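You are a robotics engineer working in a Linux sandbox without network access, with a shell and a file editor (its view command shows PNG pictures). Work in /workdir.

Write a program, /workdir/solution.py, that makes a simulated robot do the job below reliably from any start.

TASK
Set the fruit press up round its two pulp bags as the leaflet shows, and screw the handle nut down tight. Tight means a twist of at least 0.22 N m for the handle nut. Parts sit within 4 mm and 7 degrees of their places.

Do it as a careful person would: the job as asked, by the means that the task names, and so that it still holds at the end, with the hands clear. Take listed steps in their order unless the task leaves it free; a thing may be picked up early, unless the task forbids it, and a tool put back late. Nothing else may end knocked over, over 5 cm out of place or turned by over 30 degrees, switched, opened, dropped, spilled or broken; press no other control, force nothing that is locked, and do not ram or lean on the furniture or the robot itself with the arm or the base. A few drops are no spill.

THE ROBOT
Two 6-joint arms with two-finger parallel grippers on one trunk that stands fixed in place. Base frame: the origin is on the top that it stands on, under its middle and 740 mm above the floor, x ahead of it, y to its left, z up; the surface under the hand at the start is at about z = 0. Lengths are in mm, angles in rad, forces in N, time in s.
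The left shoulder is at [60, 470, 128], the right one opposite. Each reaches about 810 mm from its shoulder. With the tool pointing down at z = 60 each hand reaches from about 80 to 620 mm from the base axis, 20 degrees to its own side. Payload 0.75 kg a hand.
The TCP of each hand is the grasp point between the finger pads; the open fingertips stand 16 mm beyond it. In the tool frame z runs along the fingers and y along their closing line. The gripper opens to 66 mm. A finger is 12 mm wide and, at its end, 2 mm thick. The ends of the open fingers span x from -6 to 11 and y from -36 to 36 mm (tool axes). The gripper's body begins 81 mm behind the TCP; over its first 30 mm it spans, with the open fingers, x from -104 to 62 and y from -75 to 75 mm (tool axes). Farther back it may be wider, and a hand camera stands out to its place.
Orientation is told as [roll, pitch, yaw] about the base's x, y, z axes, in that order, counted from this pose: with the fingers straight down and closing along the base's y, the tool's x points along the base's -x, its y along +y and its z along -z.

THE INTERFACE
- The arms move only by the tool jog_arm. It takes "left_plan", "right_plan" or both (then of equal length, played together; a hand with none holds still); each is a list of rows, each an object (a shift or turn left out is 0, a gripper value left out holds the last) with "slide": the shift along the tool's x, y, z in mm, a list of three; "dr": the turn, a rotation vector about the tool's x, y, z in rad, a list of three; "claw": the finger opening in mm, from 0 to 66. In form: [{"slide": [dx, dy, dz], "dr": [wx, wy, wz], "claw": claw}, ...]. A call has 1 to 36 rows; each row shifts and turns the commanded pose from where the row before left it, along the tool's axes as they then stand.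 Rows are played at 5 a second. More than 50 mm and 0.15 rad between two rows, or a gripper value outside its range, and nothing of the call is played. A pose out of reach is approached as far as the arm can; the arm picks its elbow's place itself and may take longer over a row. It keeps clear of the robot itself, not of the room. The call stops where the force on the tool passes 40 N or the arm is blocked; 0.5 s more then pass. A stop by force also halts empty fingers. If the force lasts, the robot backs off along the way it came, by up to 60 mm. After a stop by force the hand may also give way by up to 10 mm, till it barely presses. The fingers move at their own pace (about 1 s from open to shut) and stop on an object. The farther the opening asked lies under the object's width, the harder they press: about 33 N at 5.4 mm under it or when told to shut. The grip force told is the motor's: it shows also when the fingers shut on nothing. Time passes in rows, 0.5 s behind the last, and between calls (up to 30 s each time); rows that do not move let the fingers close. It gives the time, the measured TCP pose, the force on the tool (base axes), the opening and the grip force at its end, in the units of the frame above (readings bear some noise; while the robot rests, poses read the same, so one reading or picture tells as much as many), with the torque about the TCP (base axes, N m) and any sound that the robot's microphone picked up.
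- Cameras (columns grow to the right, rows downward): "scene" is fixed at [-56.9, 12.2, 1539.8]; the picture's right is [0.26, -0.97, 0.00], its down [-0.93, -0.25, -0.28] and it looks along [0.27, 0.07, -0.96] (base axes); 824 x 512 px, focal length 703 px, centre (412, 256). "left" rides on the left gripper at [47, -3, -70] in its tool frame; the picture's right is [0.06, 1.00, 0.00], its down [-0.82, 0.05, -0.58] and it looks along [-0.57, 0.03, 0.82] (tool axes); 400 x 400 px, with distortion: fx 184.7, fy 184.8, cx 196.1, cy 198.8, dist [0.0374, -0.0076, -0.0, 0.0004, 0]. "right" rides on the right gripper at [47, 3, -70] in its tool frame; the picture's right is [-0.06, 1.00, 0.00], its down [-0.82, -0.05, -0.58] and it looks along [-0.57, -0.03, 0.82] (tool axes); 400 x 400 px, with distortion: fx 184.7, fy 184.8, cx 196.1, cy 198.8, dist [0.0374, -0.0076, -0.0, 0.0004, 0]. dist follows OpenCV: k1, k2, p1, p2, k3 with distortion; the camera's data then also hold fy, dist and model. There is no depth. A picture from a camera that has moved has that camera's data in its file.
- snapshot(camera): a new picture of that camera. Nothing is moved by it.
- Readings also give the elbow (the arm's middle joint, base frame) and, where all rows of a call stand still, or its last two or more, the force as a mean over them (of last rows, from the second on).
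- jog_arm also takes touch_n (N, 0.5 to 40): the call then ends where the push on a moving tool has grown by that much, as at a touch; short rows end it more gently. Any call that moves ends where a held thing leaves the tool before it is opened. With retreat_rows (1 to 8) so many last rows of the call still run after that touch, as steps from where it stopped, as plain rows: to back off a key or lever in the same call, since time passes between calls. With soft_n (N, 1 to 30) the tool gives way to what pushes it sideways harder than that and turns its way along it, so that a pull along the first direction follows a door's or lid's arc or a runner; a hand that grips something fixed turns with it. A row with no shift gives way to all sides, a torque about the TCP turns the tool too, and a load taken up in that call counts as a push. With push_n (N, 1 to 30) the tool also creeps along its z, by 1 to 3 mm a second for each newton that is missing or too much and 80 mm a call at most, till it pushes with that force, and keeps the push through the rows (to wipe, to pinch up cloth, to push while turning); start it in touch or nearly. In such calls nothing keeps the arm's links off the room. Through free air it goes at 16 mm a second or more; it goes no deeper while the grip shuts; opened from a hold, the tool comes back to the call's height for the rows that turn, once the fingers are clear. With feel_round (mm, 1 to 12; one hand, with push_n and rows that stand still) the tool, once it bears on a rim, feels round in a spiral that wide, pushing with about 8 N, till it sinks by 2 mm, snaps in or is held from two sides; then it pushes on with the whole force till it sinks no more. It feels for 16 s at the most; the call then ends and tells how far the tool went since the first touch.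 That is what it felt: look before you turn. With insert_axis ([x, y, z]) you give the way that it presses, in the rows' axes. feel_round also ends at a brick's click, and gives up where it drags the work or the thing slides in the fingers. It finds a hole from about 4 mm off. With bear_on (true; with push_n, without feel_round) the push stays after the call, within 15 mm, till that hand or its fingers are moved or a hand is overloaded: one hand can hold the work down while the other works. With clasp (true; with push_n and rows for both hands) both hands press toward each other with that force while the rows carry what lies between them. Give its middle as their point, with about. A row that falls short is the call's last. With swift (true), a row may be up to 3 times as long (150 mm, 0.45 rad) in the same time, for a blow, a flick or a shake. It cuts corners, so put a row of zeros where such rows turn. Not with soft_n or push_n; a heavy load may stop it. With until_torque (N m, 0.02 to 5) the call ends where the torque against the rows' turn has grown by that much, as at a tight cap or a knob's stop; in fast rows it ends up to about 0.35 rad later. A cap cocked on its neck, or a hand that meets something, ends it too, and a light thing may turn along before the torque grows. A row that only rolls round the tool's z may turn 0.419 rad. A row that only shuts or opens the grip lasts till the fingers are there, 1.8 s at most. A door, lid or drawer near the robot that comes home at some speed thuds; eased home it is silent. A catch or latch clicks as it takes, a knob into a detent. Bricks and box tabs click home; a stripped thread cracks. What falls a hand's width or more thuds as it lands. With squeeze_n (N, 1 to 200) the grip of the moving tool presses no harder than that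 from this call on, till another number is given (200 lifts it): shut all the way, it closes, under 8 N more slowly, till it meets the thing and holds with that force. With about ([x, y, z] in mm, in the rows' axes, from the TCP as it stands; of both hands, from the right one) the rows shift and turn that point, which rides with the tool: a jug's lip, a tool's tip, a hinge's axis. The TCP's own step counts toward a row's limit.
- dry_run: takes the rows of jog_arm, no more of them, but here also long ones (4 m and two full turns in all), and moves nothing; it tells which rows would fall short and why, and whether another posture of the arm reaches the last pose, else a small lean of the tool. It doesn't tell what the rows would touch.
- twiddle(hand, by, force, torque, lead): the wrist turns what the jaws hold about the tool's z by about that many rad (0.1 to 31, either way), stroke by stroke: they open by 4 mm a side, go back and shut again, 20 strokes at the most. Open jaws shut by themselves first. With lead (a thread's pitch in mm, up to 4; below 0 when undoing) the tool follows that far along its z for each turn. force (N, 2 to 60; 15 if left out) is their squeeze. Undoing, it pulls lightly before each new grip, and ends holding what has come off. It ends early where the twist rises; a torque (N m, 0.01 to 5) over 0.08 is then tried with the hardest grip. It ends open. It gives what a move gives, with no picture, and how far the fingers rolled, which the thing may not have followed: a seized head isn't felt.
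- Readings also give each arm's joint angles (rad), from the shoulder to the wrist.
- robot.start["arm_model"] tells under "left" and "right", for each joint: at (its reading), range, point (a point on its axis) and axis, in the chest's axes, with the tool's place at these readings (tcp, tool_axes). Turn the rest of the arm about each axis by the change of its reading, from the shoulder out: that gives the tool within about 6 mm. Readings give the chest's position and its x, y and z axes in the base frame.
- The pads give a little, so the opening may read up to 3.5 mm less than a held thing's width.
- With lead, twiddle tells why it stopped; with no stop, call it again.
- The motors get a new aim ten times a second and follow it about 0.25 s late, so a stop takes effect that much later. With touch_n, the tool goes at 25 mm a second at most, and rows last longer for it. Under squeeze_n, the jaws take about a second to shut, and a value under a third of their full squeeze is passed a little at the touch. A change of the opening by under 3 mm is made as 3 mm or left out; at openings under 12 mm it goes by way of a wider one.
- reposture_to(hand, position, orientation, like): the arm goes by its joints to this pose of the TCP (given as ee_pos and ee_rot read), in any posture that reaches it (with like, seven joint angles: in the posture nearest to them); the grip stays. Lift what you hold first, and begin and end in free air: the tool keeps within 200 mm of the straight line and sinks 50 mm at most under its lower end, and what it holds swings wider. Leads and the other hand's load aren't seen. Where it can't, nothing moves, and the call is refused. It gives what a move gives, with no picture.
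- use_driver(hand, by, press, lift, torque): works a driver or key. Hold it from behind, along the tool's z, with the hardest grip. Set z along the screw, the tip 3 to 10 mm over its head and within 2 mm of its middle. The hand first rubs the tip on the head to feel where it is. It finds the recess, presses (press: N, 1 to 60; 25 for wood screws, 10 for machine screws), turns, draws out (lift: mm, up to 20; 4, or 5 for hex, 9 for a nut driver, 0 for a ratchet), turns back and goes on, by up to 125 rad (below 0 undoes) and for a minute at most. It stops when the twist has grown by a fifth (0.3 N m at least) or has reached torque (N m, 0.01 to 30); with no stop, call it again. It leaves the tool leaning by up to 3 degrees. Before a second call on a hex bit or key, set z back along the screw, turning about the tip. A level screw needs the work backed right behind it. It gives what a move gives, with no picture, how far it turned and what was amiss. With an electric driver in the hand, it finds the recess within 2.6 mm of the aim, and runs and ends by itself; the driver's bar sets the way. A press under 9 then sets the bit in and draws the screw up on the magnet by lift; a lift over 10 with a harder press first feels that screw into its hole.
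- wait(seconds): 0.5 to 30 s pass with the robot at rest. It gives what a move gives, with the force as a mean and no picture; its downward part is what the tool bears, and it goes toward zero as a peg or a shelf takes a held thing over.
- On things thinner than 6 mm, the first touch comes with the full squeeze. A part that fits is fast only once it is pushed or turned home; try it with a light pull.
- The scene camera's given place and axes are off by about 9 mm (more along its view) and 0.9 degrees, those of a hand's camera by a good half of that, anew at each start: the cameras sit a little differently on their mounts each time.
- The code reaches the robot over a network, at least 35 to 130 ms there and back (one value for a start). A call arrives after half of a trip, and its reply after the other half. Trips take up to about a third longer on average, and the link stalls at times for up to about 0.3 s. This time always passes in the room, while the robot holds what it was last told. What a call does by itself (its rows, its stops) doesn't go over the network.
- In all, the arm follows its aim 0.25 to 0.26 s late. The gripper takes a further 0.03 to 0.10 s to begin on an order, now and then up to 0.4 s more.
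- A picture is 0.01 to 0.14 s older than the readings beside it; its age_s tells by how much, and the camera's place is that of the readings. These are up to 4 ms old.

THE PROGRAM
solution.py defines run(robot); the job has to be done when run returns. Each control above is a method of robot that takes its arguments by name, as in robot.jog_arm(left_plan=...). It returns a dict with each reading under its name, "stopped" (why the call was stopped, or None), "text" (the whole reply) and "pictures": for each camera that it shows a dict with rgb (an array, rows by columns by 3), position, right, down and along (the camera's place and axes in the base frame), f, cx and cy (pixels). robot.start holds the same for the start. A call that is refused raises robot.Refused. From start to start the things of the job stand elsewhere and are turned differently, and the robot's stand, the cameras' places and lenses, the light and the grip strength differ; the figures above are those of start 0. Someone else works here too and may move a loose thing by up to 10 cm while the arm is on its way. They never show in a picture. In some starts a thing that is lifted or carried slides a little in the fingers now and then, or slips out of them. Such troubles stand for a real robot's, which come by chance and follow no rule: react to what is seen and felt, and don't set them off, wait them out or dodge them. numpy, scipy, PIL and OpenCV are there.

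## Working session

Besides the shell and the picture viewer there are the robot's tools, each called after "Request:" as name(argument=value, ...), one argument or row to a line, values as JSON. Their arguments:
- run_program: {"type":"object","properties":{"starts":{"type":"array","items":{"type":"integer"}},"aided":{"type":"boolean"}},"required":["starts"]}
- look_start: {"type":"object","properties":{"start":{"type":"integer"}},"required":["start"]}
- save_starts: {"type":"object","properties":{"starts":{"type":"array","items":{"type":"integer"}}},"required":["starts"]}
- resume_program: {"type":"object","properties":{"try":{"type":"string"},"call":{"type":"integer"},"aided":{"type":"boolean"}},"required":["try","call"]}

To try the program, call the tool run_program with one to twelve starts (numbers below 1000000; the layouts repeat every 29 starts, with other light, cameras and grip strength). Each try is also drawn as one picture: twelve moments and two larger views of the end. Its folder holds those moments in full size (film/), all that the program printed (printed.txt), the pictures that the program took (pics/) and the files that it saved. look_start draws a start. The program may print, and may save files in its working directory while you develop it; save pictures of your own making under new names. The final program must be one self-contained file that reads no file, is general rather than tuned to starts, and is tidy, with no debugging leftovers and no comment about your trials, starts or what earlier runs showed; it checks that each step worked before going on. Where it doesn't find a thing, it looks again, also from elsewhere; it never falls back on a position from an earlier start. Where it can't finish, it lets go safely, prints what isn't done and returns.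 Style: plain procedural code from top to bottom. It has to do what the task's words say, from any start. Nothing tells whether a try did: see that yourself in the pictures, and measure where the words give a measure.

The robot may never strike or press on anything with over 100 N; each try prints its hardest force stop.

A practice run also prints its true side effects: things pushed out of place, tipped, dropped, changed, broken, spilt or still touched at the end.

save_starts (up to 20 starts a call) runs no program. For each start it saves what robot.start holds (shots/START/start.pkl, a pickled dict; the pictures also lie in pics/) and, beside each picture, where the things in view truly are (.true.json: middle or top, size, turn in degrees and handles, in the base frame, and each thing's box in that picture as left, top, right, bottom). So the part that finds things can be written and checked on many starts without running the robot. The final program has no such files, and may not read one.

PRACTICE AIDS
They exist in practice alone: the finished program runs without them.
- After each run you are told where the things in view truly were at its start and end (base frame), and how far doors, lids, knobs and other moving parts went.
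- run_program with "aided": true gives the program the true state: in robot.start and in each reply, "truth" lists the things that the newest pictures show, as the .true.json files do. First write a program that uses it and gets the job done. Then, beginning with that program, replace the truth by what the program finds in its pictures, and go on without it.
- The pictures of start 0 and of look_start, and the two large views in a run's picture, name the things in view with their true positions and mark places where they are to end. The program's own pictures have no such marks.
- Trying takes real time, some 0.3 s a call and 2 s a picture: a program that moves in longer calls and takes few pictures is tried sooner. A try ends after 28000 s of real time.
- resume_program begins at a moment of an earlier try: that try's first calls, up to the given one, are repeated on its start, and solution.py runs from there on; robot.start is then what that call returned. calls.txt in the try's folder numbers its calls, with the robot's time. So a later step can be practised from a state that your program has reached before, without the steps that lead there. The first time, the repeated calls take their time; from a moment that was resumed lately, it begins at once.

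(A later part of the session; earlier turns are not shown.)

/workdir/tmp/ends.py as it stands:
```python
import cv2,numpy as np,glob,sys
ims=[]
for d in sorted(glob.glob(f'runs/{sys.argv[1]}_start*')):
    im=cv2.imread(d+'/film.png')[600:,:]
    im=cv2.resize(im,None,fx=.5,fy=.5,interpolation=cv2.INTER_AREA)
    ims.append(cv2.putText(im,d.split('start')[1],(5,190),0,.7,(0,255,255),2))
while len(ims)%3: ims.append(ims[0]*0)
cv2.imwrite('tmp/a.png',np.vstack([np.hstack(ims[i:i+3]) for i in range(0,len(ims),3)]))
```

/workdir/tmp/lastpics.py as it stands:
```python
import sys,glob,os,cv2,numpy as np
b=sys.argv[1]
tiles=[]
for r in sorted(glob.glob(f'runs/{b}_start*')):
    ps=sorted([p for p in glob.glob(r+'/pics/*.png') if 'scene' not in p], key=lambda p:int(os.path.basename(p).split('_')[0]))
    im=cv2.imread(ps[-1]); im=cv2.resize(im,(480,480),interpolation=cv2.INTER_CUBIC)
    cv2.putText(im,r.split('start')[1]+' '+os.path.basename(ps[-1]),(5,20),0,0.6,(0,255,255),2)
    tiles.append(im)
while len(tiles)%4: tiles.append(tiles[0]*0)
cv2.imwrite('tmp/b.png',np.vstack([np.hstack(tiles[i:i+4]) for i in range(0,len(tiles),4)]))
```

Request:
run_program(
  starts=[145,152,153,154,155,156,157,158,159,160,161,162],
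  aided=false,
)

```text
start 145: the program ran to its end; ended at 1639 s after 833 calls; force stops 0; side effects: none; picture: runs/052_start145/film.png
truly, at the start (base frame, mm): press base middle [388.0, 102.0, 124.0], turned -90.0 degrees; cage floor middle [309.0, 337.0, 12.0], turned -83.0 degrees; oak stave middle [707.0, 420.0, 60.0], turned 126.0 degrees; oak stave middle [476.0, 435.0, 68.0], turned -90.0 degrees; oak stave middle [607.0, 202.0, 60.0], turned -5.0 degrees; oak stave middle [707.0, 319.0, 60.0], turned -151.0 degrees; oak stave middle [434.0, 396.0, 60.0], turned -124.0 degrees; oak stave middle [394.0, 621.0, 60.0], turned -55.0 degrees; oak stave middle [518.0, 596.0, 60.0], turned 67.0 degrees; oak stave middle [599.0, 381.0, 60.0], turned 113.0 degrees; cage hoop middle [242.0, 559.0, 9.0], turned -65.0 degrees; pulp bag middle [295.0, -265.0, 46.0], turned -106.0 degrees; half-moon board middle [431.0, -104.0, 20.0], turned -116.0 degrees; press block middle [553.0, -347.0, 17.0], turned 144.0 degrees; pulp bag middle [561.0, -165.0, 46.0], turned -69.0 degrees; half-moon board middle [451.0, -254.0, 20.0], turned -89.0 degrees
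truly, at the end (base frame, mm): press base middle [389.0, 101.0, 124.0], turned -89.0 degrees; cage floor middle [395.0, 100.0, 62.0], turned -89.0 degrees; oak stave middle [444.0, 54.0, 116.0], turned -133.0 degrees; oak stave middle [462.0, 101.0, 116.0], turned -89.0 degrees; oak stave middle [394.0, 167.0, 116.0], turned 1.0 degrees; oak stave middle [396.0, 34.0, 116.0], turned -179.0 degrees; oak stave middle [349.0, 52.0, 116.0], turned 137.0 degrees; oak stave middle [329.0, 99.0, 116.0], turned 92.0 degrees; oak stave middle [348.0, 146.0, 116.0], turned 46.0 degrees; oak stave middle [442.0, 148.0, 116.0], turned -45.0 degrees; cage hoop middle [396.0, 100.0, 159.0], turned 91.0 degrees; pulp bag middle [362.0, 103.0, 102.0], turned 92.0 degrees; half-moon board middle [425.0, 100.0, 168.0], turned -90.0 degrees; press block middle [396.0, 75.0, 181.0], turned -89.0 degrees; half-moon board middle [365.0, 99.0, 168.0], turned 90.0 degrees; press block middle [395.0, 125.0, 181.0], turned 90.0 degrees
Mishap: a block slipped out of the right hand.
The press is set up and its nut is tight: the motors tell a twist of 0.59 N m.

start 152: the program ran to its end; ended at 2134 s after 1040 calls; force stops 0; side effects: none; picture: runs/052_start152/film.png
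truly, at the start (base frame, mm): press base middle [410.0, 93.0, 124.0], turned -84.0 degrees; cage floor middle [250.0, 333.0, 12.0], turned 174.0 degrees; oak stave middle [658.0, 442.0, 60.0], turned -64.0 degrees; oak stave middle [395.0, 495.0, 60.0], turned -14.0 degrees; oak stave middle [210.0, 197.0, 60.0], turned 146.0 degrees; oak stave middle [624.0, 279.0, 60.0], turned 130.0 degrees; oak stave middle [610.0, 446.0, 60.0], turned -119.0 degrees; oak stave middle [385.0, 355.0, 60.0], turned -74.0 degrees; oak stave middle [625.0, 507.0, 60.0], turned 134.0 degrees; oak stave middle [586.0, 131.0, 60.0], turned -119.0 degrees; cage hoop middle [232.0, 589.0, 9.0], turned -10.0 degrees; pulp bag middle [533.0, -104.0, 46.0], turned -97.0 degrees; half-moon board middle [440.0, -117.0, 20.0], turned -99.0 degrees; press block middle [234.0, -133.0, 17.0], turned 112.0 degrees; pulp bag middle [500.0, -257.0, 46.0], turned 155.0 degrees; half-moon board middle [464.0, -381.0, 20.0], turned 174.0 degrees
truly, at the end (base frame, mm): press base middle [411.0, 92.0, 124.0], turned -84.0 degrees; cage floor middle [417.0, 92.0, 62.0], turned -85.0 degrees; oak stave middle [483.0, 99.0, 116.0], turned -85.0 degrees; oak stave middle [459.0, 143.0, 116.0], turned -40.0 degrees; oak stave middle [351.0, 85.0, 116.0], turned 96.0 degrees; oak stave middle [366.0, 134.0, 116.0], turned 51.0 degrees; oak stave middle [374.0, 41.0, 116.0], turned 142.0 degrees; oak stave middle [410.0, 158.0, 116.0], turned 5.0 degrees; oak stave middle [424.0, 26.0, 116.0], turned -174.0 degrees; oak stave middle [468.0, 50.0, 116.0], turned -129.0 degrees; cage hoop middle [416.0, 92.0, 159.0], turned 97.0 degrees; half-moon board middle [446.0, 95.0, 168.0], turned -85.0 degrees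; press block middle [419.0, 67.0, 181.0], turned 96.0 degrees; half-moon board middle [387.0, 89.0, 168.0], turned 96.0 degrees; press block middle [415.0, 117.0, 181.0], turned 95.0 degrees; bridge piece middle [416.0, 93.0, 209.0], turned 95.0 degrees
Mishap: a stave is no longer as it was.
Mishap: a stave slipped out of the left hand.
Mishap: a board slipped out of the right hand.
Mishap: the grip on a board missed.
The press is set up and its nut is tight: the motors tell a twist of 0.48 N m.

start 153: the program ran to its end; ended at 1552 s after 841 calls; force stops 0; side effects: none; picture: runs/052_start153/film.png
truly, at the start (base frame, mm): press base middle [395.0, 100.0, 124.0], turned -90.0 degrees; cage floor middle [222.0, 324.0, 12.0], turned 1.0 degrees; oak stave middle [536.0, 602.0, 60.0], turned 118.0 degrees; oak stave middle [650.0, 493.0, 60.0], turned -141.0 degrees; oak stave middle [715.0, 288.0, 60.0], turned -142.0 degrees; oak stave middle [360.0, 399.0, 60.0], turned -155.0 degrees; oak stave middle [750.0, 209.0, 60.0], turned 56.0 degrees; oak stave middle [656.0, 122.0, 60.0], turned 97.0 degrees; oak stave middle [635.0, 213.0, 60.0], turned 2.0 degrees; oak stave middle [558.0, 126.0, 60.0], turned -95.0 degrees; cage hoop middle [341.0, 559.0, 9.0], turned 69.0 degrees; pulp bag middle [519.0, -90.0, 46.0], turned 60.0 degrees; half-moon board middle [155.0, -131.0, 20.0], turned 75.0 degrees; press block middle [342.0, -270.0, 17.0], turned 156.0 degrees; pulp bag middle [544.0, -276.0, 46.0], turned 59.0 degrees; half-moon board middle [439.0, -307.0, 20.0], turned -104.0 degrees
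truly, at the end (base frame, mm): press base middle [395.0, 100.0, 124.0], turned -90.0 degrees; cage floor middle [401.0, 101.0, 62.0], turned -90.0 degrees; oak stave middle [401.0, 34.0, 116.0], turned -180.0 degrees; oak stave middle [353.0, 53.0, 116.0], turned 135.0 degrees; oak stave middle [334.0, 100.0, 116.0], turned 90.0 degrees; oak stave middle [448.0, 53.0, 116.0], turned -135.0 degrees; oak stave middle [354.0, 148.0, 116.0], turned 45.0 degrees; oak stave middle [467.0, 101.0, 116.0], turned -90.0 degrees; oak stave middle [400.0, 167.0, 116.0], turned 0.0 degrees; cage hoop middle [401.0, 100.0, 159.0], turned 90.0 degrees; half-moon board middle [371.0, 100.0, 168.0], turned 90.0 degrees; press block middle [400.0, 126.0, 181.0], turned 90.0 degrees; half-moon board middle [430.0, 100.0, 168.0], turned -91.0 degrees; press block middle [400.0, 75.0, 181.0], turned -89.0 degrees; bridge piece middle [399.0, 100.0, 209.0], turned 90.0 degrees; thrust collar middle [399.0, 100.0, 226.0], turned 127.0 degrees
The press is set up and its nut is tight: the motors tell a twist of 0.51 N m.

start 154: the program ran to its end; ended at 1651 s after 853 calls; force stops 0; side effects: none; picture: runs/052_start154/film.png
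truly, at the start (base frame, mm): press base middle [400.0, 92.0, 124.0], turned -91.0 degrees; cage floor middle [325.0, 325.0, 12.0], turned -90.0 degrees; oak stave middle [410.0, 521.0, 60.0], turned -50.0 degrees; oak stave middle [621.0, 580.0, 60.0], turned 176.0 degrees; oak stave middle [510.0, 259.0, 68.0], turned 58.0 degrees; oak stave middle [633.0, 494.0, 60.0], turned -65.0 degrees; oak stave middle [544.0, 505.0, 68.0], turned -90.0 degrees; oak stave middle [437.0, 275.0, 60.0], turned -45.0 degrees; oak stave middle [145.0, 348.0, 60.0], turned -32.0 degrees; oak stave middle [548.0, 613.0, 60.0], turned 9.0 degrees; cage hoop middle [269.0, 554.0, 9.0], turned 64.0 degrees; pulp bag middle [639.0, 112.0, 46.0], turned -134.0 degrees; half-moon board middle [344.0, -228.0, 20.0], turned 96.0 degrees; press block middle [169.0, -65.0, 17.0], turned 12.0 degrees; pulp bag middle [521.0, -157.0, 46.0], turned -59.0 degrees; half-moon board middle [487.0, -391.0, 20.0], turned 112.0 degrees
truly, at the end (base frame, mm): press base middle [400.0, 92.0, 124.0], turned -91.0 degrees; cage floor middle [405.0, 92.0, 62.0], turned -92.0 degrees; oak stave middle [403.0, 26.0, 116.0], turned 178.0 degrees; oak stave middle [451.0, 43.0, 116.0], turned -137.0 degrees; oak stave middle [472.0, 90.0, 116.0], turned -92.0 degrees; oak stave middle [407.0, 158.0, 116.0], turned -2.0 degrees; oak stave middle [357.0, 46.0, 116.0], turned 133.0 degrees; oak stave middle [339.0, 94.0, 116.0], turned 88.0 degrees; oak stave middle [360.0, 141.0, 116.0], turned 43.0 degrees; cage hoop middle [405.0, 92.0, 159.0], turned 89.0 degrees; pulp bag middle [438.0, 93.0, 102.0], turned -92.0 degrees; half-moon board middle [436.0, 93.0, 168.0], turned -90.0 degrees; press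 block middle [406.0, 118.0, 181.0], turned 91.0 degrees; half-moon board middle [376.0, 92.0, 168.0], turned 91.0 degrees; press block middle [406.0, 68.0, 181.0], turned -89.0 degrees; bridge piece middle [405.0, 93.0, 209.0], turned -91.0 degrees
Mishap: a stave is no longer as it was.
The press is set up and its nut is tight: the motors tell a twist of 0.46 N m.

start 155: the program ran to its end; ended at 2596 s after 1215 calls; force stops 0; side effects: none; picture: runs/052_start155/film.png
truly, at the start (base frame, mm): press base middle [423.0, 82.0, 124.0], turned -91.0 degrees; cage floor middle [325.0, 325.0, 12.0], turned -90.0 degrees; oak stave middle [507.0, 534.0, 68.0], turned -58.0 degrees; oak stave middle [670.0, 391.0, 60.0], turned 62.0 degrees; oak stave middle [659.0, 320.0, 60.0], turned 151.0 degrees; oak stave middle [209.0, 306.0, 60.0], turned 139.0 degrees; oak stave middle [437.0, 346.0, 60.0], turned -87.0 degrees; oak stave middle [625.0, 135.0, 60.0], turned 71.0 degrees; oak stave middle [657.0, 263.0, 60.0], turned 91.0 degrees; oak stave middle [604.0, 602.0, 60.0], turned -65.0 degrees; cage hoop middle [298.0, 569.0, 9.0], turned -163.0 degrees; pulp bag middle [548.0, -114.0, 46.0], turned -113.0 degrees; half-moon board middle [389.0, -112.0, 20.0], turned 157.0 degrees; press block middle [217.0, -4.0, 17.0], turned 163.0 degrees; pulp bag middle [526.0, -275.0, 46.0], turned -95.0 degrees; half-moon board middle [374.0, -391.0, 20.0], turned -51.0 degrees
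truly, at the end (base frame, mm): press base middle [423.0, 82.0, 124.0], turned -91.0 degrees; cage floor middle [429.0, 82.0, 62.0], turned -91.0 degrees; oak stave middle [475.0, 34.0, 116.0], turned -135.0 degrees; oak stave middle [428.0, 15.0, 116.0], turned 179.0 degrees; oak stave middle [381.0, 35.0, 116.0], turned 133.0 degrees; oak stave middle [495.0, 81.0, 116.0], turned -91.0 degrees; oak stave middle [362.0, 83.0, 116.0], turned 88.0 degrees; oak stave middle [383.0, 130.0, 116.0], turned 43.0 degrees; oak stave middle [430.0, 148.0, 116.0], turned -2.0 degrees; cage hoop middle [428.0, 81.0, 159.0], turned -90.0 degrees; pulp bag middle [399.0, 82.0, 102.0], turned 89.0 degrees; half-moon board middle [399.0, 83.0, 168.0], turned 89.0 degrees; press block middle [429.0, 57.0, 181.0], turned -92.0 degrees; half-moon board middle [458.0, 81.0, 168.0], turned -91.0 degrees; press block middle [430.0, 108.0, 181.0], turned 89.0 degrees; bridge piece middle [428.0, 82.0, 209.0], turned 90.0 degrees
Mishap: a stave does not go down into its place.
Mishap: a stave does not sit right.
Mishap: a stave slipped out of the left hand.
Mishap: a washer slipped out of the left hand.
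The press is set up and its nut is tight: the motors tell a twist of 0.50 N m.

start 156: the program ran to its end; ended at 2077 s after 955 calls; force stops 0; side effects: none; picture: runs/052_start156/film.png
truly, at the start (base frame, mm): press base middle [337.0, 37.0, 124.0], turned -89.0 degrees; cage floor middle [304.0, 263.0, 12.0], turned -86.0 degrees; oak stave middle [138.0, 250.0, 60.0], turned -54.0 degrees; oak stave middle [568.0, 164.0, 60.0], turned -16.0 degrees; oak stave middle [171.0, 308.0, 60.0], turned 28.0 degrees; oak stave middle [634.0, 316.0, 60.0], turned 66.0 degrees; oak stave middle [576.0, 444.0, 60.0], turned 135.0 degrees; oak stave middle [447.0, 592.0, 60.0], turned -36.0 degrees; oak stave middle [603.0, 526.0, 60.0], turned -96.0 degrees; oak stave middle [474.0, 180.0, 60.0], turned 174.0 degrees; cage hoop middle [252.0, 486.0, 9.0], turned -131.0 degrees; pulp bag middle [492.0, -145.0, 46.0], turned -141.0 degrees; half-moon board middle [349.0, -158.0, 20.0], turned -78.0 degrees; press block middle [135.0, -51.0, 17.0], turned -174.0 degrees; pulp bag middle [71.0, -187.0, 46.0], turned 81.0 degrees; half-moon board middle [439.0, -305.0, 20.0], turned 110.0 degrees
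truly, at the end (base frame, mm): press base middle [337.0, 37.0, 124.0], turned -89.0 degrees; cage floor middle [343.0, 37.0, 62.0], turned 89.0 degrees; oak stave middle [389.0, -11.0, 116.0], turned -136.0 degrees; oak stave middle [409.0, 36.0, 116.0], turned -91.0 degrees; oak stave middle [341.0, -29.0, 116.0], turned 178.0 degrees; oak stave middle [390.0, 84.0, 116.0], turned -46.0 degrees; oak stave middle [276.0, 38.0, 116.0], turned 89.0 degrees; oak stave middle [345.0, 104.0, 116.0], turned -3.0 degrees; oak stave middle [297.0, 85.0, 116.0], turned 45.0 degrees; oak stave middle [295.0, -9.0, 116.0], turned 134.0 degrees; cage hoop middle [343.0, 37.0, 159.0], turned -88.0 degrees; half-moon board middle [371.0, 37.0, 168.0], turned -89.0 degrees; press block middle [341.0, 62.0, 181.0], turned 91.0 degrees; half-moon board middle [311.0, 36.0, 168.0], turned 91.0 degrees; press block middle [341.0, 11.0, 181.0], turned -90.0 degrees; bridge piece middle [343.0, 36.0, 209.0], turned 90.0 degrees
Mishap: a bag slipped out of the right hand.
Mishap: a stave slipped out of the left hand.
Mishap: a block slipped out of the left hand.
Mishap: a plate slipped out of the right hand.
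Mishap: a plate is no longer as it was.
Mishap: a nut slipped out of the right hand.
The press is set up and its nut is tight: the motors tell a twist of 0.58 N m.

start 157: the program ran to its end; ended at 1593 s after 858 calls; force stops 0; side effects: none; picture: runs/052_start157/film.png
truly, at the start (base frame, mm): press base middle [395.0, 100.0, 124.0], turned -90.0 degrees; cage floor middle [269.0, 350.0, 12.0], turned 6.0 degrees; oak stave middle [661.0, 260.0, 60.0], turned -32.0 degrees; oak stave middle [578.0, 215.0, 60.0], turned -124.0 degrees; oak stave middle [399.0, 363.0, 60.0], turned -77.0 degrees; oak stave middle [400.0, 564.0, 60.0], turned 160.0 degrees; oak stave middle [656.0, 501.0, 60.0], turned -35.0 degrees; oak stave middle [447.0, 630.0, 60.0], turned -89.0 degrees; oak stave middle [577.0, 103.0, 60.0], turned -118.0 degrees; oak stave middle [636.0, 209.0, 60.0], turned 3.0 degrees; cage hoop middle [264.0, 591.0, 9.0], turned 80.0 degrees; pulp bag middle [452.0, -400.0, 46.0], turned -55.0 degrees; half-moon board middle [390.0, -120.0, 20.0], turned 88.0 degrees; press block middle [350.0, -263.0, 17.0], turned -79.0 degrees; pulp bag middle [546.0, -257.0, 46.0], turned 4.0 degrees; half-moon board middle [445.0, -260.0, 20.0], turned -90.0 degrees
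truly, at the end (base frame, mm): press base middle [395.0, 100.0, 124.0], turned -90.0 degrees; cage floor middle [401.0, 100.0, 62.0], turned -90.0 degrees; oak stave middle [448.0, 147.0, 116.0], turned -45.0 degrees; oak stave middle [353.0, 53.0, 116.0], turned 133.0 degrees; oak stave middle [401.0, 34.0, 116.0], turned -180.0 degrees; oak stave middle [354.0, 146.0, 116.0], turned 45.0 degrees; oak stave middle [467.0, 100.0, 116.0], turned -90.0 degrees; oak stave middle [335.0, 100.0, 116.0], turned 90.0 degrees; oak stave middle [401.0, 166.0, 116.0], turned -1.0 degrees; cage hoop middle [401.0, 99.0, 159.0], turned -90.0 degrees; half-moon board middle [371.0, 99.0, 168.0], turned 90.0 degrees; press block middle [400.0, 125.0, 181.0], turned 90.0 degrees; pulp bag middle [368.0, 101.0, 102.0], turned 90.0 degrees; half-moon board middle [429.0, 99.0, 168.0], turned -90.0 degrees; press block middle [400.0, 73.0, 181.0], turned -91.0 degrees; bridge piece middle [400.0, 99.0, 209.0], turned -90.0 degrees
The press is set up and its nut is tight: the motors tell a twist of 0.45 N m.

start 158: the program ran to its end; ended at 1637 s after 860 calls; force stops 0; side effects: none; picture: runs/052_start158/film.png
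truly, at the start (base frame, mm): press base middle [395.0, 100.0, 124.0], turned -90.0 degrees; cage floor middle [287.0, 329.0, 12.0], turned -89.0 degrees; oak stave middle [649.0, 423.0, 60.0], turned 68.0 degrees; oak stave middle [511.0, 469.0, 68.0], turned -110.0 degrees; oak stave middle [593.0, 160.0, 60.0], turned 60.0 degrees; oak stave middle [412.0, 424.0, 60.0], turned -174.0 degrees; oak stave middle [583.0, 409.0, 60.0], turned 46.0 degrees; oak stave middle [662.0, 257.0, 60.0], turned 12.0 degrees; oak stave middle [387.0, 592.0, 60.0], turned -128.0 degrees; oak stave middle [657.0, 529.0, 60.0], turned 62.0 degrees; cage hoop middle [245.0, 547.0, 9.0], turned 117.0 degrees; pulp bag middle [476.0, -97.0, 46.0], turned 102.0 degrees; half-moon board middle [248.0, -102.0, 20.0], turned 129.0 degrees; press block middle [203.0, 171.0, 17.0], turned -85.0 degrees; pulp bag middle [518.0, -217.0, 46.0], turned -172.0 degrees; half-moon board middle [542.0, -396.0, 20.0], turned -77.0 degrees
truly, at the end (base frame, mm): press base middle [395.0, 100.0, 124.0], turned -90.0 degrees; cage floor middle [401.0, 99.0, 62.0], turned -90.0 degrees; oak stave middle [335.0, 99.0, 116.0], turned 91.0 degrees; oak stave middle [448.0, 52.0, 116.0], turned -135.0 degrees; oak stave middle [400.0, 166.0, 116.0], turned -1.0 degrees; oak stave middle [354.0, 51.0, 116.0], turned 136.0 degrees; oak stave middle [354.0, 146.0, 116.0], turned 46.0 degrees; oak stave middle [467.0, 99.0, 116.0], turned -90.0 degrees; oak stave middle [401.0, 32.0, 116.0], turned -179.0 degrees; oak stave middle [447.0, 146.0, 116.0], turned -45.0 degrees; cage hoop middle [400.0, 100.0, 159.0], turned -89.0 degrees; half-moon board middle [371.0, 99.0, 168.0], turned 91.0 degrees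; press block middle [401.0, 74.0, 181.0], turned -90.0 degrees; half-moon board middle [431.0, 100.0, 168.0], turned -91.0 degrees; press block middle [401.0, 126.0, 181.0], turned 89.0 degrees; bridge piece middle [399.0, 100.0, 209.0], turned 90.0 degrees
Mishap: the grip on a board missed.
The press is set up and its nut is tight: the motors tell a twist of 0.52 N m.

start 159: the program ran to its end; ended at 1512 s after 816 calls; force stops 0; side effects: none; picture: runs/052_start159/film.png
truly, at the start (base frame, mm): press base middle [395.0, 100.0, 124.0], turned -90.0 degrees; cage floor middle [345.0, 313.0, 12.0], turned -180.0 degrees; oak stave middle [94.0, 237.0, 60.0], turned -138.0 degrees; oak stave middle [537.0, 449.0, 68.0], turned 90.0 degrees; oak stave middle [628.0, 198.0, 60.0], turned 45.0 degrees; oak stave middle [553.0, 36.0, 60.0], turned 95.0 degrees; oak stave middle [743.0, 476.0, 60.0], turned -132.0 degrees; oak stave middle [334.0, 432.0, 60.0], turned -164.0 degrees; oak stave middle [593.0, 141.0, 60.0], turned -167.0 degrees; oak stave middle [649.0, 71.0, 60.0], turned 143.0 degrees; cage hoop middle [279.0, 559.0, 9.0], turned -163.0 degrees; pulp bag middle [547.0, -211.0, 46.0], turned 88.0 degrees; half-moon board middle [448.0, -95.0, 20.0], turned -84.0 degrees; press block middle [552.0, -81.0, 17.0], turned 2.0 degrees; pulp bag middle [563.0, -359.0, 46.0], turned -83.0 degrees; half-moon board middle [276.0, -164.0, 20.0], turned 83.0 degrees
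truly, at the end (base frame, mm): press base middle [396.0, 99.0, 124.0], turned -90.0 degrees; cage floor middle [402.0, 99.0, 62.0], turned 90.0 degrees; oak stave middle [402.0, 165.0, 116.0], turned 0.0 degrees; oak stave middle [468.0, 99.0, 116.0], turned -90.0 degrees; oak stave middle [335.0, 99.0, 116.0], turned 90.0 degrees; oak stave middle [448.0, 52.0, 116.0], turned -135.0 degrees; oak stave middle [355.0, 52.0, 116.0], turned 136.0 degrees; oak stave middle [449.0, 146.0, 116.0], turned -45.0 degrees; oak stave middle [354.0, 146.0, 116.0], turned 45.0 degrees; oak stave middle [402.0, 33.0, 116.0], turned -180.0 degrees; cage hoop middle [401.0, 99.0, 159.0], turned -90.0 degrees; half-moon board middle [430.0, 99.0, 168.0], turned -89.0 degrees; press block middle [402.0, 72.0, 181.0], turned -90.0 degrees; half-moon board middle [371.0, 99.0, 168.0], turned 91.0 degrees; press block middle [402.0, 125.0, 181.0], turned -90.0 degrees; bridge piece middle [400.0, 99.0, 209.0], turned -90.0 degrees
The press is set up and its nut is tight: the motors tell a twist of 0.56 N m.

start 160: the program ran to its end; ended at 1458 s after 765 calls; force stops 0; side effects: none; picture: runs/052_start160/film.png
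truly, at the start (base frame, mm): press base middle [346.0, 62.0, 124.0], turned -89.0 degrees; cage floor middle [292.0, 326.0, 12.0], turned -87.0 degrees; oak stave middle [580.0, 298.0, 60.0], turned -40.0 degrees; oak stave middle [171.0, 213.0, 60.0], turned -65.0 degrees; oak stave middle [638.0, 154.0, 60.0], turned 176.0 degrees; oak stave middle [551.0, 86.0, 60.0], turned -163.0 degrees; oak stave middle [667.0, 284.0, 60.0], turned -54.0 degrees; oak stave middle [545.0, 423.0, 60.0], turned 62.0 degrees; oak stave middle [518.0, 3.0, 60.0], turned 180.0 degrees; oak stave middle [159.0, 161.0, 60.0], turned 154.0 degrees; cage hoop middle [307.0, 544.0, 9.0], turned 83.0 degrees; pulp bag middle [495.0, -165.0, 46.0], turned 106.0 degrees; half-moon board middle [397.0, -161.0, 20.0], turned -103.0 degrees; press block middle [309.0, -190.0, 17.0], turned 29.0 degrees; pulp bag middle [516.0, -305.0, 46.0], turned -92.0 degrees; half-moon board middle [343.0, -326.0, 20.0], turned -87.0 degrees
truly, at the end (base frame, mm): press base middle [347.0, 61.0, 124.0], turned -89.0 degrees; cage floor middle [353.0, 61.0, 62.0], turned 90.0 degrees; oak stave middle [420.0, 61.0, 116.0], turned -90.0 degrees; oak stave middle [400.0, 109.0, 116.0], turned -44.0 degrees; oak stave middle [305.0, 108.0, 116.0], turned 46.0 degrees; oak stave middle [400.0, 15.0, 116.0], turned -135.0 degrees; oak stave middle [353.0, 127.0, 116.0], turned 0.0 degrees; oak stave middle [286.0, 61.0, 116.0], turned 91.0 degrees; oak stave middle [353.0, -5.0, 116.0], turned -180.0 degrees; oak stave middle [306.0, 14.0, 116.0], turned 136.0 degrees; cage hoop middle [353.0, 62.0, 159.0], turned 90.0 degrees; half-moon board middle [323.0, 61.0, 168.0], turned 90.0 degrees; press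 block middle [352.0, 35.0, 181.0], turned -89.0 degrees; half-moon board middle [382.0, 61.0, 168.0], turned -89.0 degrees; press block middle [353.0, 86.0, 181.0], turned 90.0 degrees; bridge piece middle [353.0, 62.0, 209.0], turned -89.0 degrees
Mishap: a washer is no longer as it was.
The press is set up and its nut is tight: the motors tell a twist of 0.47 N m.

start 161: the program ran to its end; ended at 1638 s after 833 calls; force stops 0; side effects: none; picture: runs/052_start161/film.png
truly, at the start (base frame, mm): press base middle [395.0, 100.0, 124.0], turned -90.0 degrees; cage floor middle [250.0, 327.0, 12.0], turned -100.0 degrees; oak stave middle [512.0, 299.0, 68.0], turned 81.0 degrees; oak stave middle [640.0, 620.0, 60.0], turned 143.0 degrees; oak stave middle [437.0, 293.0, 60.0], turned -134.0 degrees; oak stave middle [572.0, 621.0, 60.0], turned -45.0 degrees; oak stave middle [630.0, 278.0, 60.0], turned -80.0 degrees; oak stave middle [611.0, 372.0, 60.0], turned -164.0 degrees; oak stave middle [631.0, 471.0, 60.0], turned -63.0 degrees; oak stave middle [575.0, 37.0, 60.0], turned 103.0 degrees; cage hoop middle [332.0, 560.0, 9.0], turned 111.0 degrees; pulp bag middle [568.0, -124.0, 46.0], turned -104.0 degrees; half-moon board middle [450.0, -141.0, 20.0], turned -176.0 degrees; press block middle [353.0, -112.0, 17.0], turned 173.0 degrees; pulp bag middle [561.0, -278.0, 46.0], turned 78.0 degrees; half-moon board middle [463.0, -338.0, 20.0], turned -105.0 degrees
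truly, at the end (base frame, mm): press base middle [395.0, 100.0, 124.0], turned -90.0 degrees; cage floor middle [400.0, 100.0, 62.0], turned -90.0 degrees; oak stave middle [447.0, 148.0, 116.0], turned -46.0 degrees; oak stave middle [446.0, 53.0, 116.0], turned -136.0 degrees; oak stave middle [333.0, 100.0, 116.0], turned 90.0 degrees; oak stave middle [353.0, 146.0, 116.0], turned 45.0 degrees; oak stave middle [400.0, 167.0, 116.0], turned 0.0 degrees; oak stave middle [353.0, 54.0, 116.0], turned 136.0 degrees; oak stave middle [466.0, 101.0, 116.0], turned -90.0 degrees; oak stave middle [400.0, 34.0, 116.0], turned -180.0 degrees; cage hoop middle [399.0, 101.0, 159.0], turned -90.0 degrees; half-moon board middle [371.0, 102.0, 168.0], turned 88.0 degrees; press block middle [401.0, 127.0, 181.0], turned -91.0 degrees; pulp bag middle [370.0, 101.0, 102.0], turned 90.0 degrees; half-moon board middle [431.0, 101.0, 168.0], turned -91.0 degrees; press block middle [400.0, 76.0, 181.0], turned 92.0 degrees
Mishap: a stave is no longer as it was.
The press is set up and its nut is tight: the motors tell a twist of 0.57 N m.

start 162: the program ran to its end; ended at 1397 s after 781 calls; force stops 0; side effects: none; picture: runs/052_start162/film.png
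truly, at the start (base frame, mm): press base middle [321.0, -11.0, 124.0], turned -90.0 degrees; cage floor middle [148.0, 224.0, 12.0], turned 84.0 degrees; oak stave middle [311.0, 153.0, 60.0], turned -88.0 degrees; oak stave middle [448.0, 523.0, 60.0], turned -41.0 degrees; oak stave middle [583.0, 5.0, 60.0], turned 134.0 degrees; oak stave middle [426.0, 195.0, 68.0], turned -90.0 degrees; oak stave middle [527.0, 500.0, 60.0], turned -10.0 degrees; oak stave middle [639.0, 141.0, 60.0], turned -145.0 degrees; oak stave middle [571.0, 140.0, 60.0], turned 116.0 degrees; oak stave middle [365.0, 176.0, 60.0], turned -16.0 degrees; cage hoop middle [258.0, 441.0, 9.0], turned -10.0 degrees; pulp bag middle [495.0, -330.0, 46.0], turned -91.0 degrees; half-moon board middle [362.0, -227.0, 20.0], turned -87.0 degrees; press block middle [488.0, -215.0, 17.0], turned 158.0 degrees; pulp bag middle [337.0, -373.0, 46.0], turned -169.0 degrees; half-moon board middle [260.0, -521.0, 20.0], turned -15.0 degrees
truly, at the end (base frame, mm): press base middle [322.0, -12.0, 124.0], turned -90.0 degrees; cage floor middle [327.0, -11.0, 62.0], turned -90.0 degrees; oak stave middle [280.0, 36.0, 116.0], turned 45.0 degrees; oak stave middle [280.0, -58.0, 116.0], turned 136.0 degrees; oak stave middle [374.0, -58.0, 116.0], turned -135.0 degrees; oak stave middle [394.0, -11.0, 116.0], turned -90.0 degrees; oak stave middle [375.0, 35.0, 116.0], turned -45.0 degrees; oak stave middle [327.0, -78.0, 116.0], turned -180.0 degrees; oak stave middle [260.0, -10.0, 116.0], turned 90.0 degrees; oak stave middle [327.0, 55.0, 116.0], turned 0.0 degrees; cage hoop middle [327.0, -11.0, 159.0], turned 91.0 degrees; pulp bag middle [358.0, -11.0, 102.0], turned -90.0 degrees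; half-moon board middle [357.0, -12.0, 168.0], turned -91.0 degrees; press block middle [326.0, -38.0, 181.0], turned 91.0 degrees; pulp bag middle [297.0, -13.0, 102.0], turned 89.0 degrees; half-moon board middle [297.0, -12.0, 168.0], turned 90.0 degrees
The press is set up and its nut is tight: the motors tell a twist of 0.43 N m.
```

```bash
cd /workdir && md5sum solution.py && wc -l solution.py && python tmp/lastpics.py 052 && python tmp/ends.py 052; ls -la tmp/a.png tmp/b.png; python -m py_compile solution.py && echo compiled; grep -n "open(\|pickle\|truth\|np.load\|imread" solution.py | head
```

```text
219c431d314eb66a86b2231347d3e4db  solution.py
2796 solution.py
-rw-r--r-- 1 agent agent 2103798 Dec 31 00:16 tmp/a.png
-rw-r--r-- 1 agent agent 3986927 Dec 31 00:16 tmp/b.png
compiled
```

View /workdir/tmp/a.png

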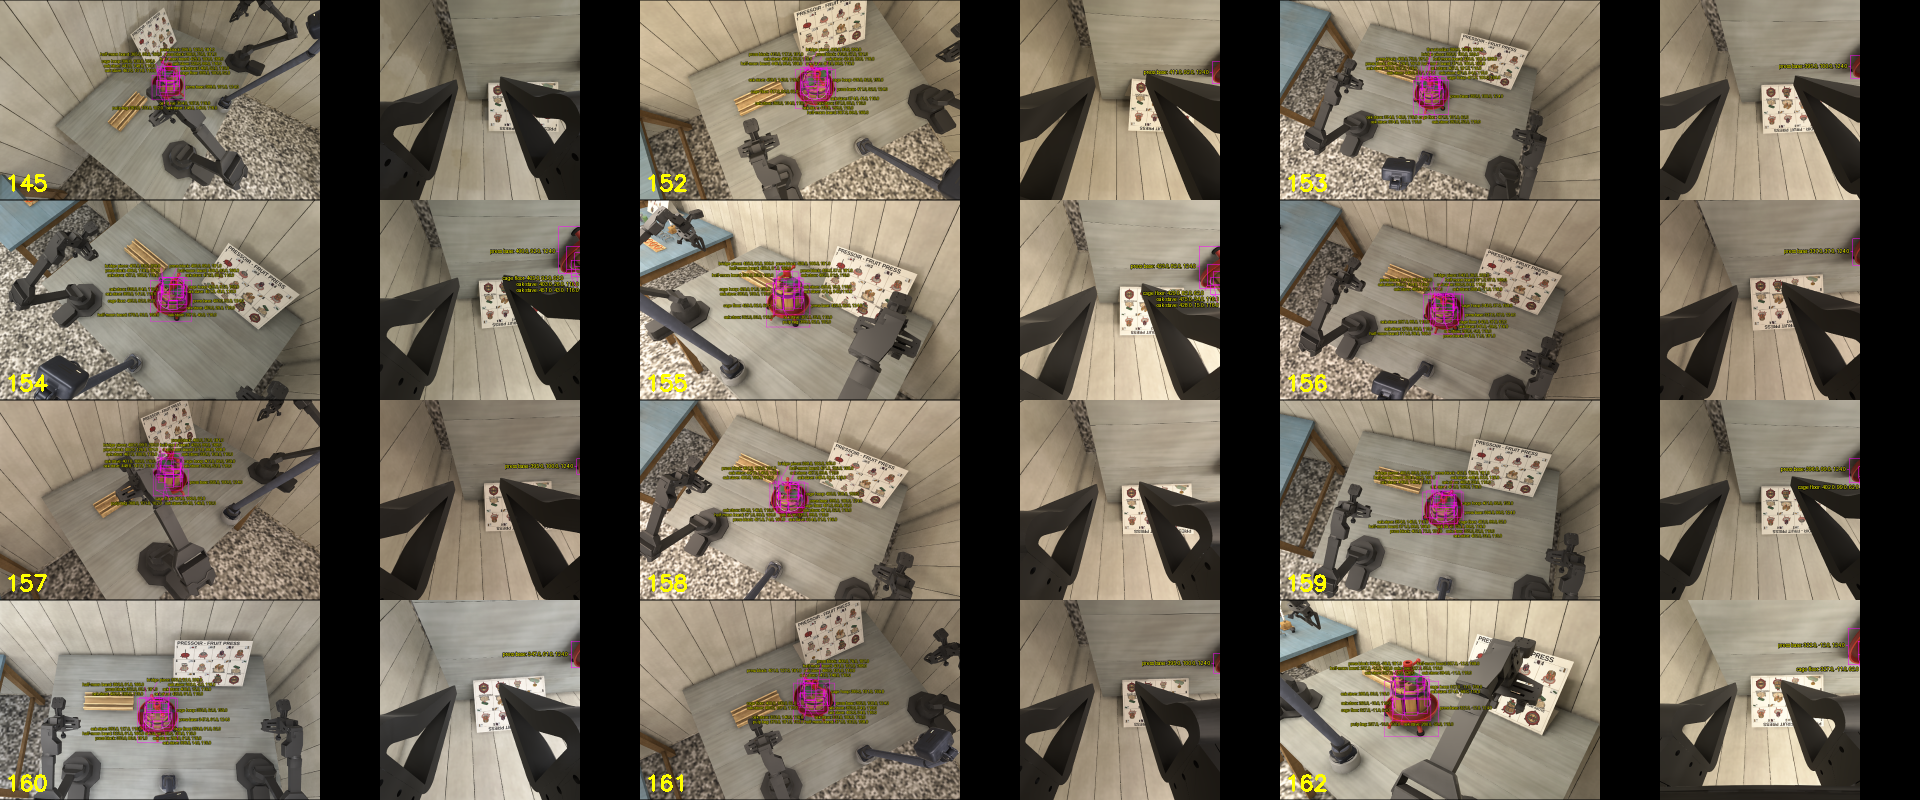

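View /workdir/tmp/b.png

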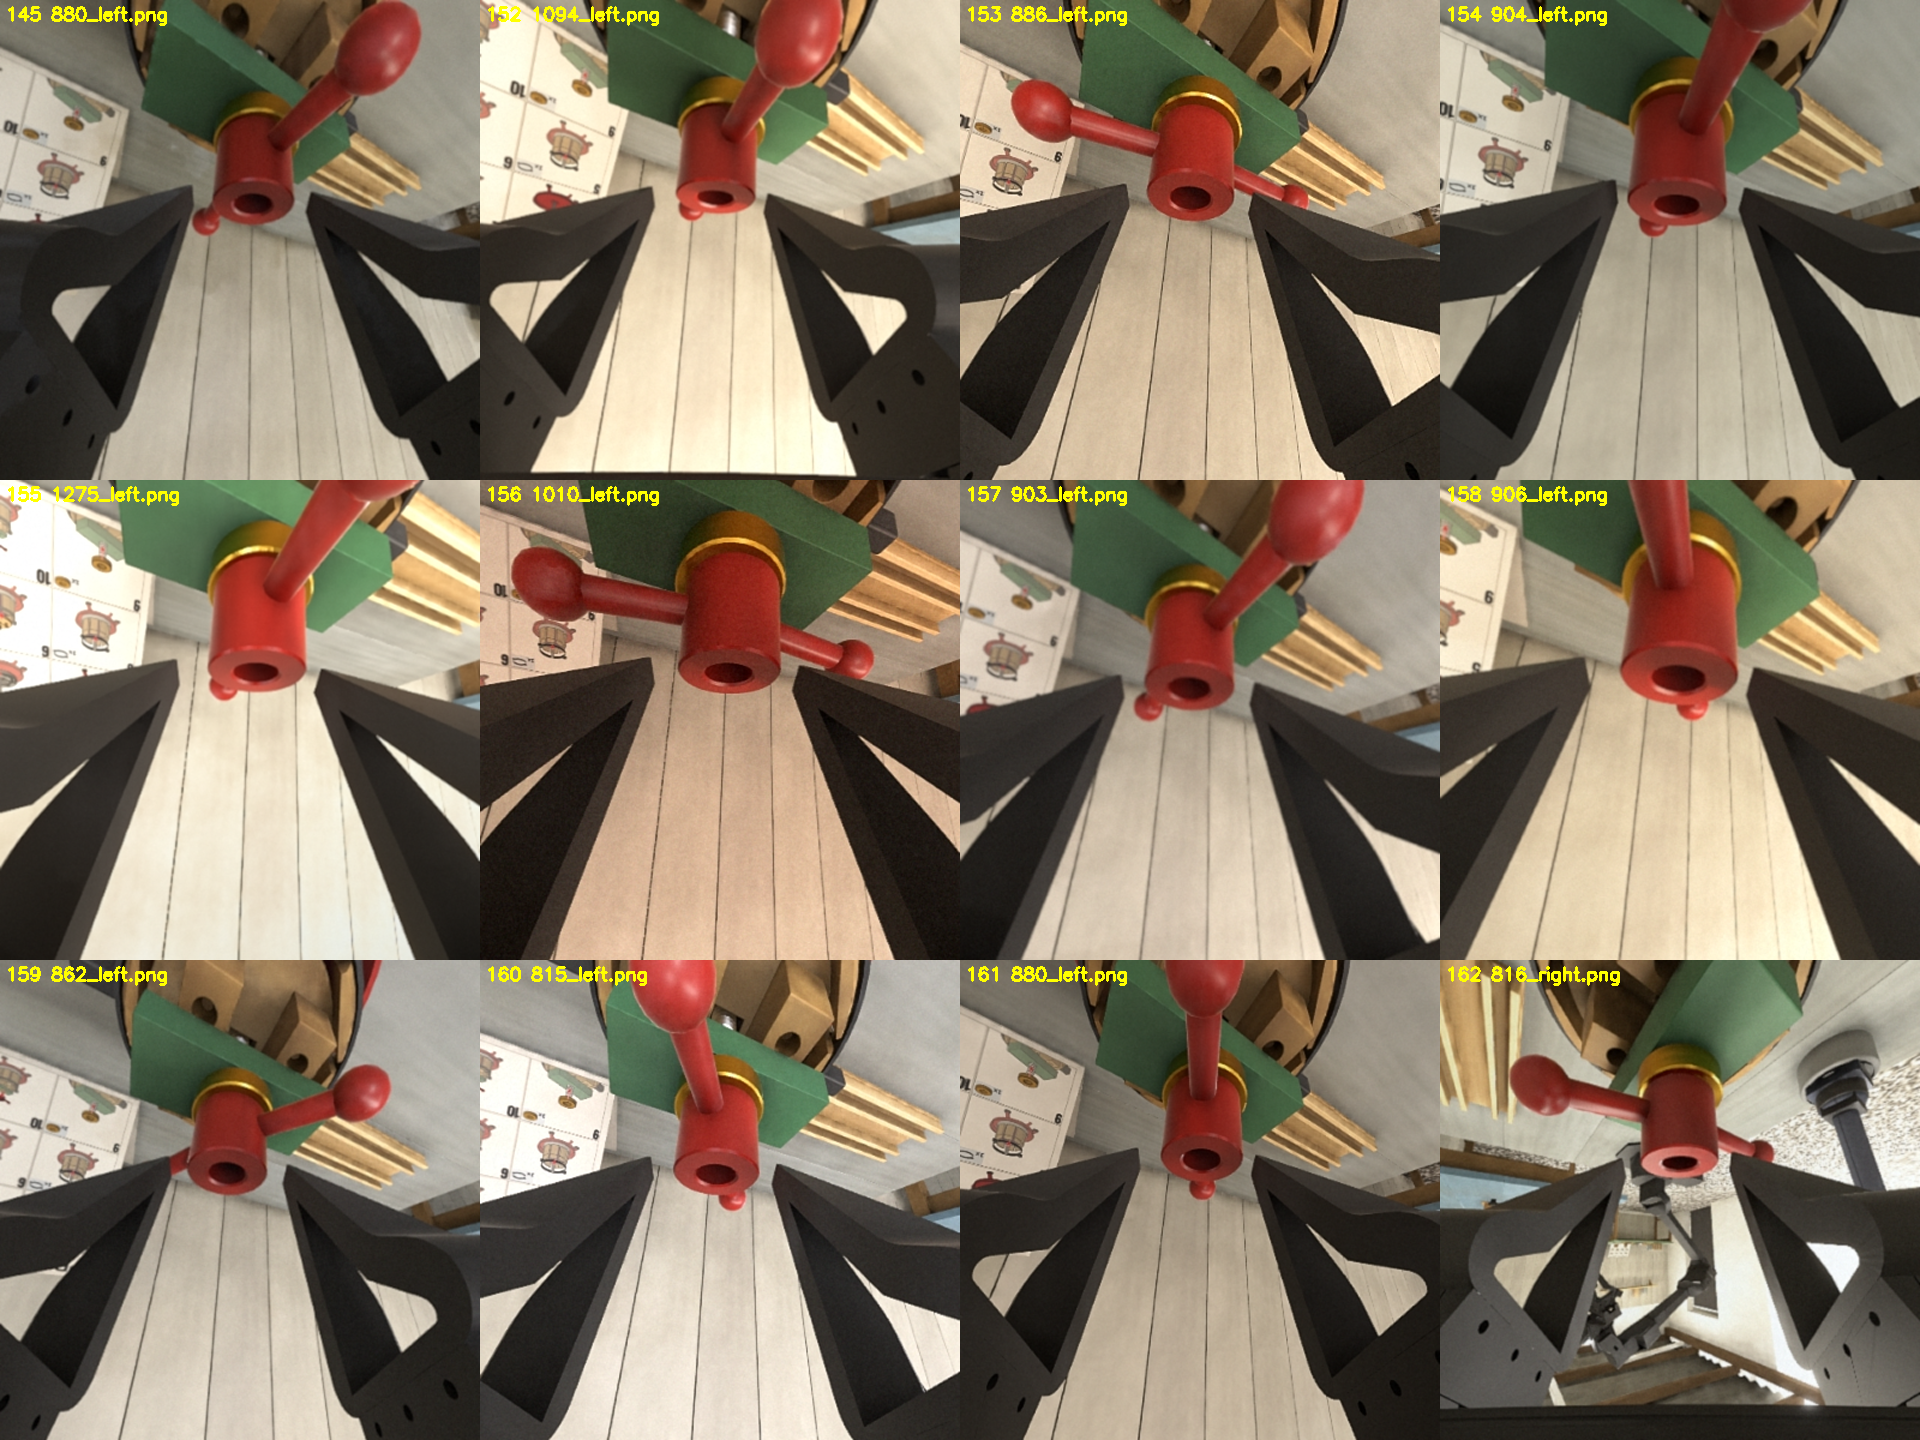

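```bash
cd /workdir && ls -d */ | head -30; for d in $(find . -maxdepth 3 -type d -path "*052*" -not -name film -not -name pics | sort); do if [ -f $d/printed.txt ]; then echo "== $d"; cat $d/printed.txt | cut -c1-160; fi; done
```

```text
__pycache__/
bench/
dev/
pics/
runs/
shots/
src/
start0/
tmp/
== ./runs/052_start145
Mishap: a block slipped out of the right hand.
The press is set up and its nut is tight: the motors tell a twist of 0.59 N m.
== ./runs/052_start152
Mishap: a stave is no longer as it was.
Mishap: a stave slipped out of the left hand.
Mishap: a board slipped out of the right hand.
Mishap: the grip on a board missed.
The press is set up and its nut is tight: the motors tell a twist of 0.48 N m.
== ./runs/052_start153
The press is set up and its nut is tight: the motors tell a twist of 0.51 N m.
== ./runs/052_start154
Mishap: a stave is no longer as it was.
The press is set up and its nut is tight: the motors tell a twist of 0.46 N m.
== ./runs/052_start155
Mishap: a stave does not go down into its place.
Mishap: a stave does not sit right.
Mishap: a stave slipped out of the left hand.
Mishap: a washer slipped out of the left hand.
The press is set up and its nut is tight: the motors tell a twist of 0.50 N m.
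== ./runs/052_start156
Mishap: a bag slipped out of the right hand.
Mishap: a stave slipped out of the left hand.
Mishap: a block slipped out of the left hand.
Mishap: a plate slipped out of the right hand.
Mishap: a plate is no longer as it was.
Mishap: a nut slipped out of the right hand.
The press is set up and its nut is tight: the motors tell a twist of 0.58 N m.
== ./runs/052_start157
The press is set up and its nut is tight: the motors tell a twist of 0.45 N m.
== ./runs/052_start158
Mishap: the grip on a board missed.
The press is set up and its nut is tight: the motors tell a twist of 0.52 N m.
== ./runs/052_start159
The press is set up and its nut is tight: the motors tell a twist of 0.56 N m.
== ./runs/052_start160
Mishap: a washer is no longer as it was.
The press is set up and its nut is tight: the motors tell a twist of 0.47 N m.
== ./runs/052_start161
Mishap: a stave is no longer as it was.
The press is set up and its nut is tight: the motors tell a twist of 0.57 N m.
== ./runs/052_start162
The press is set up and its nut is tight: the motors tell a twist of 0.43 N m.
```

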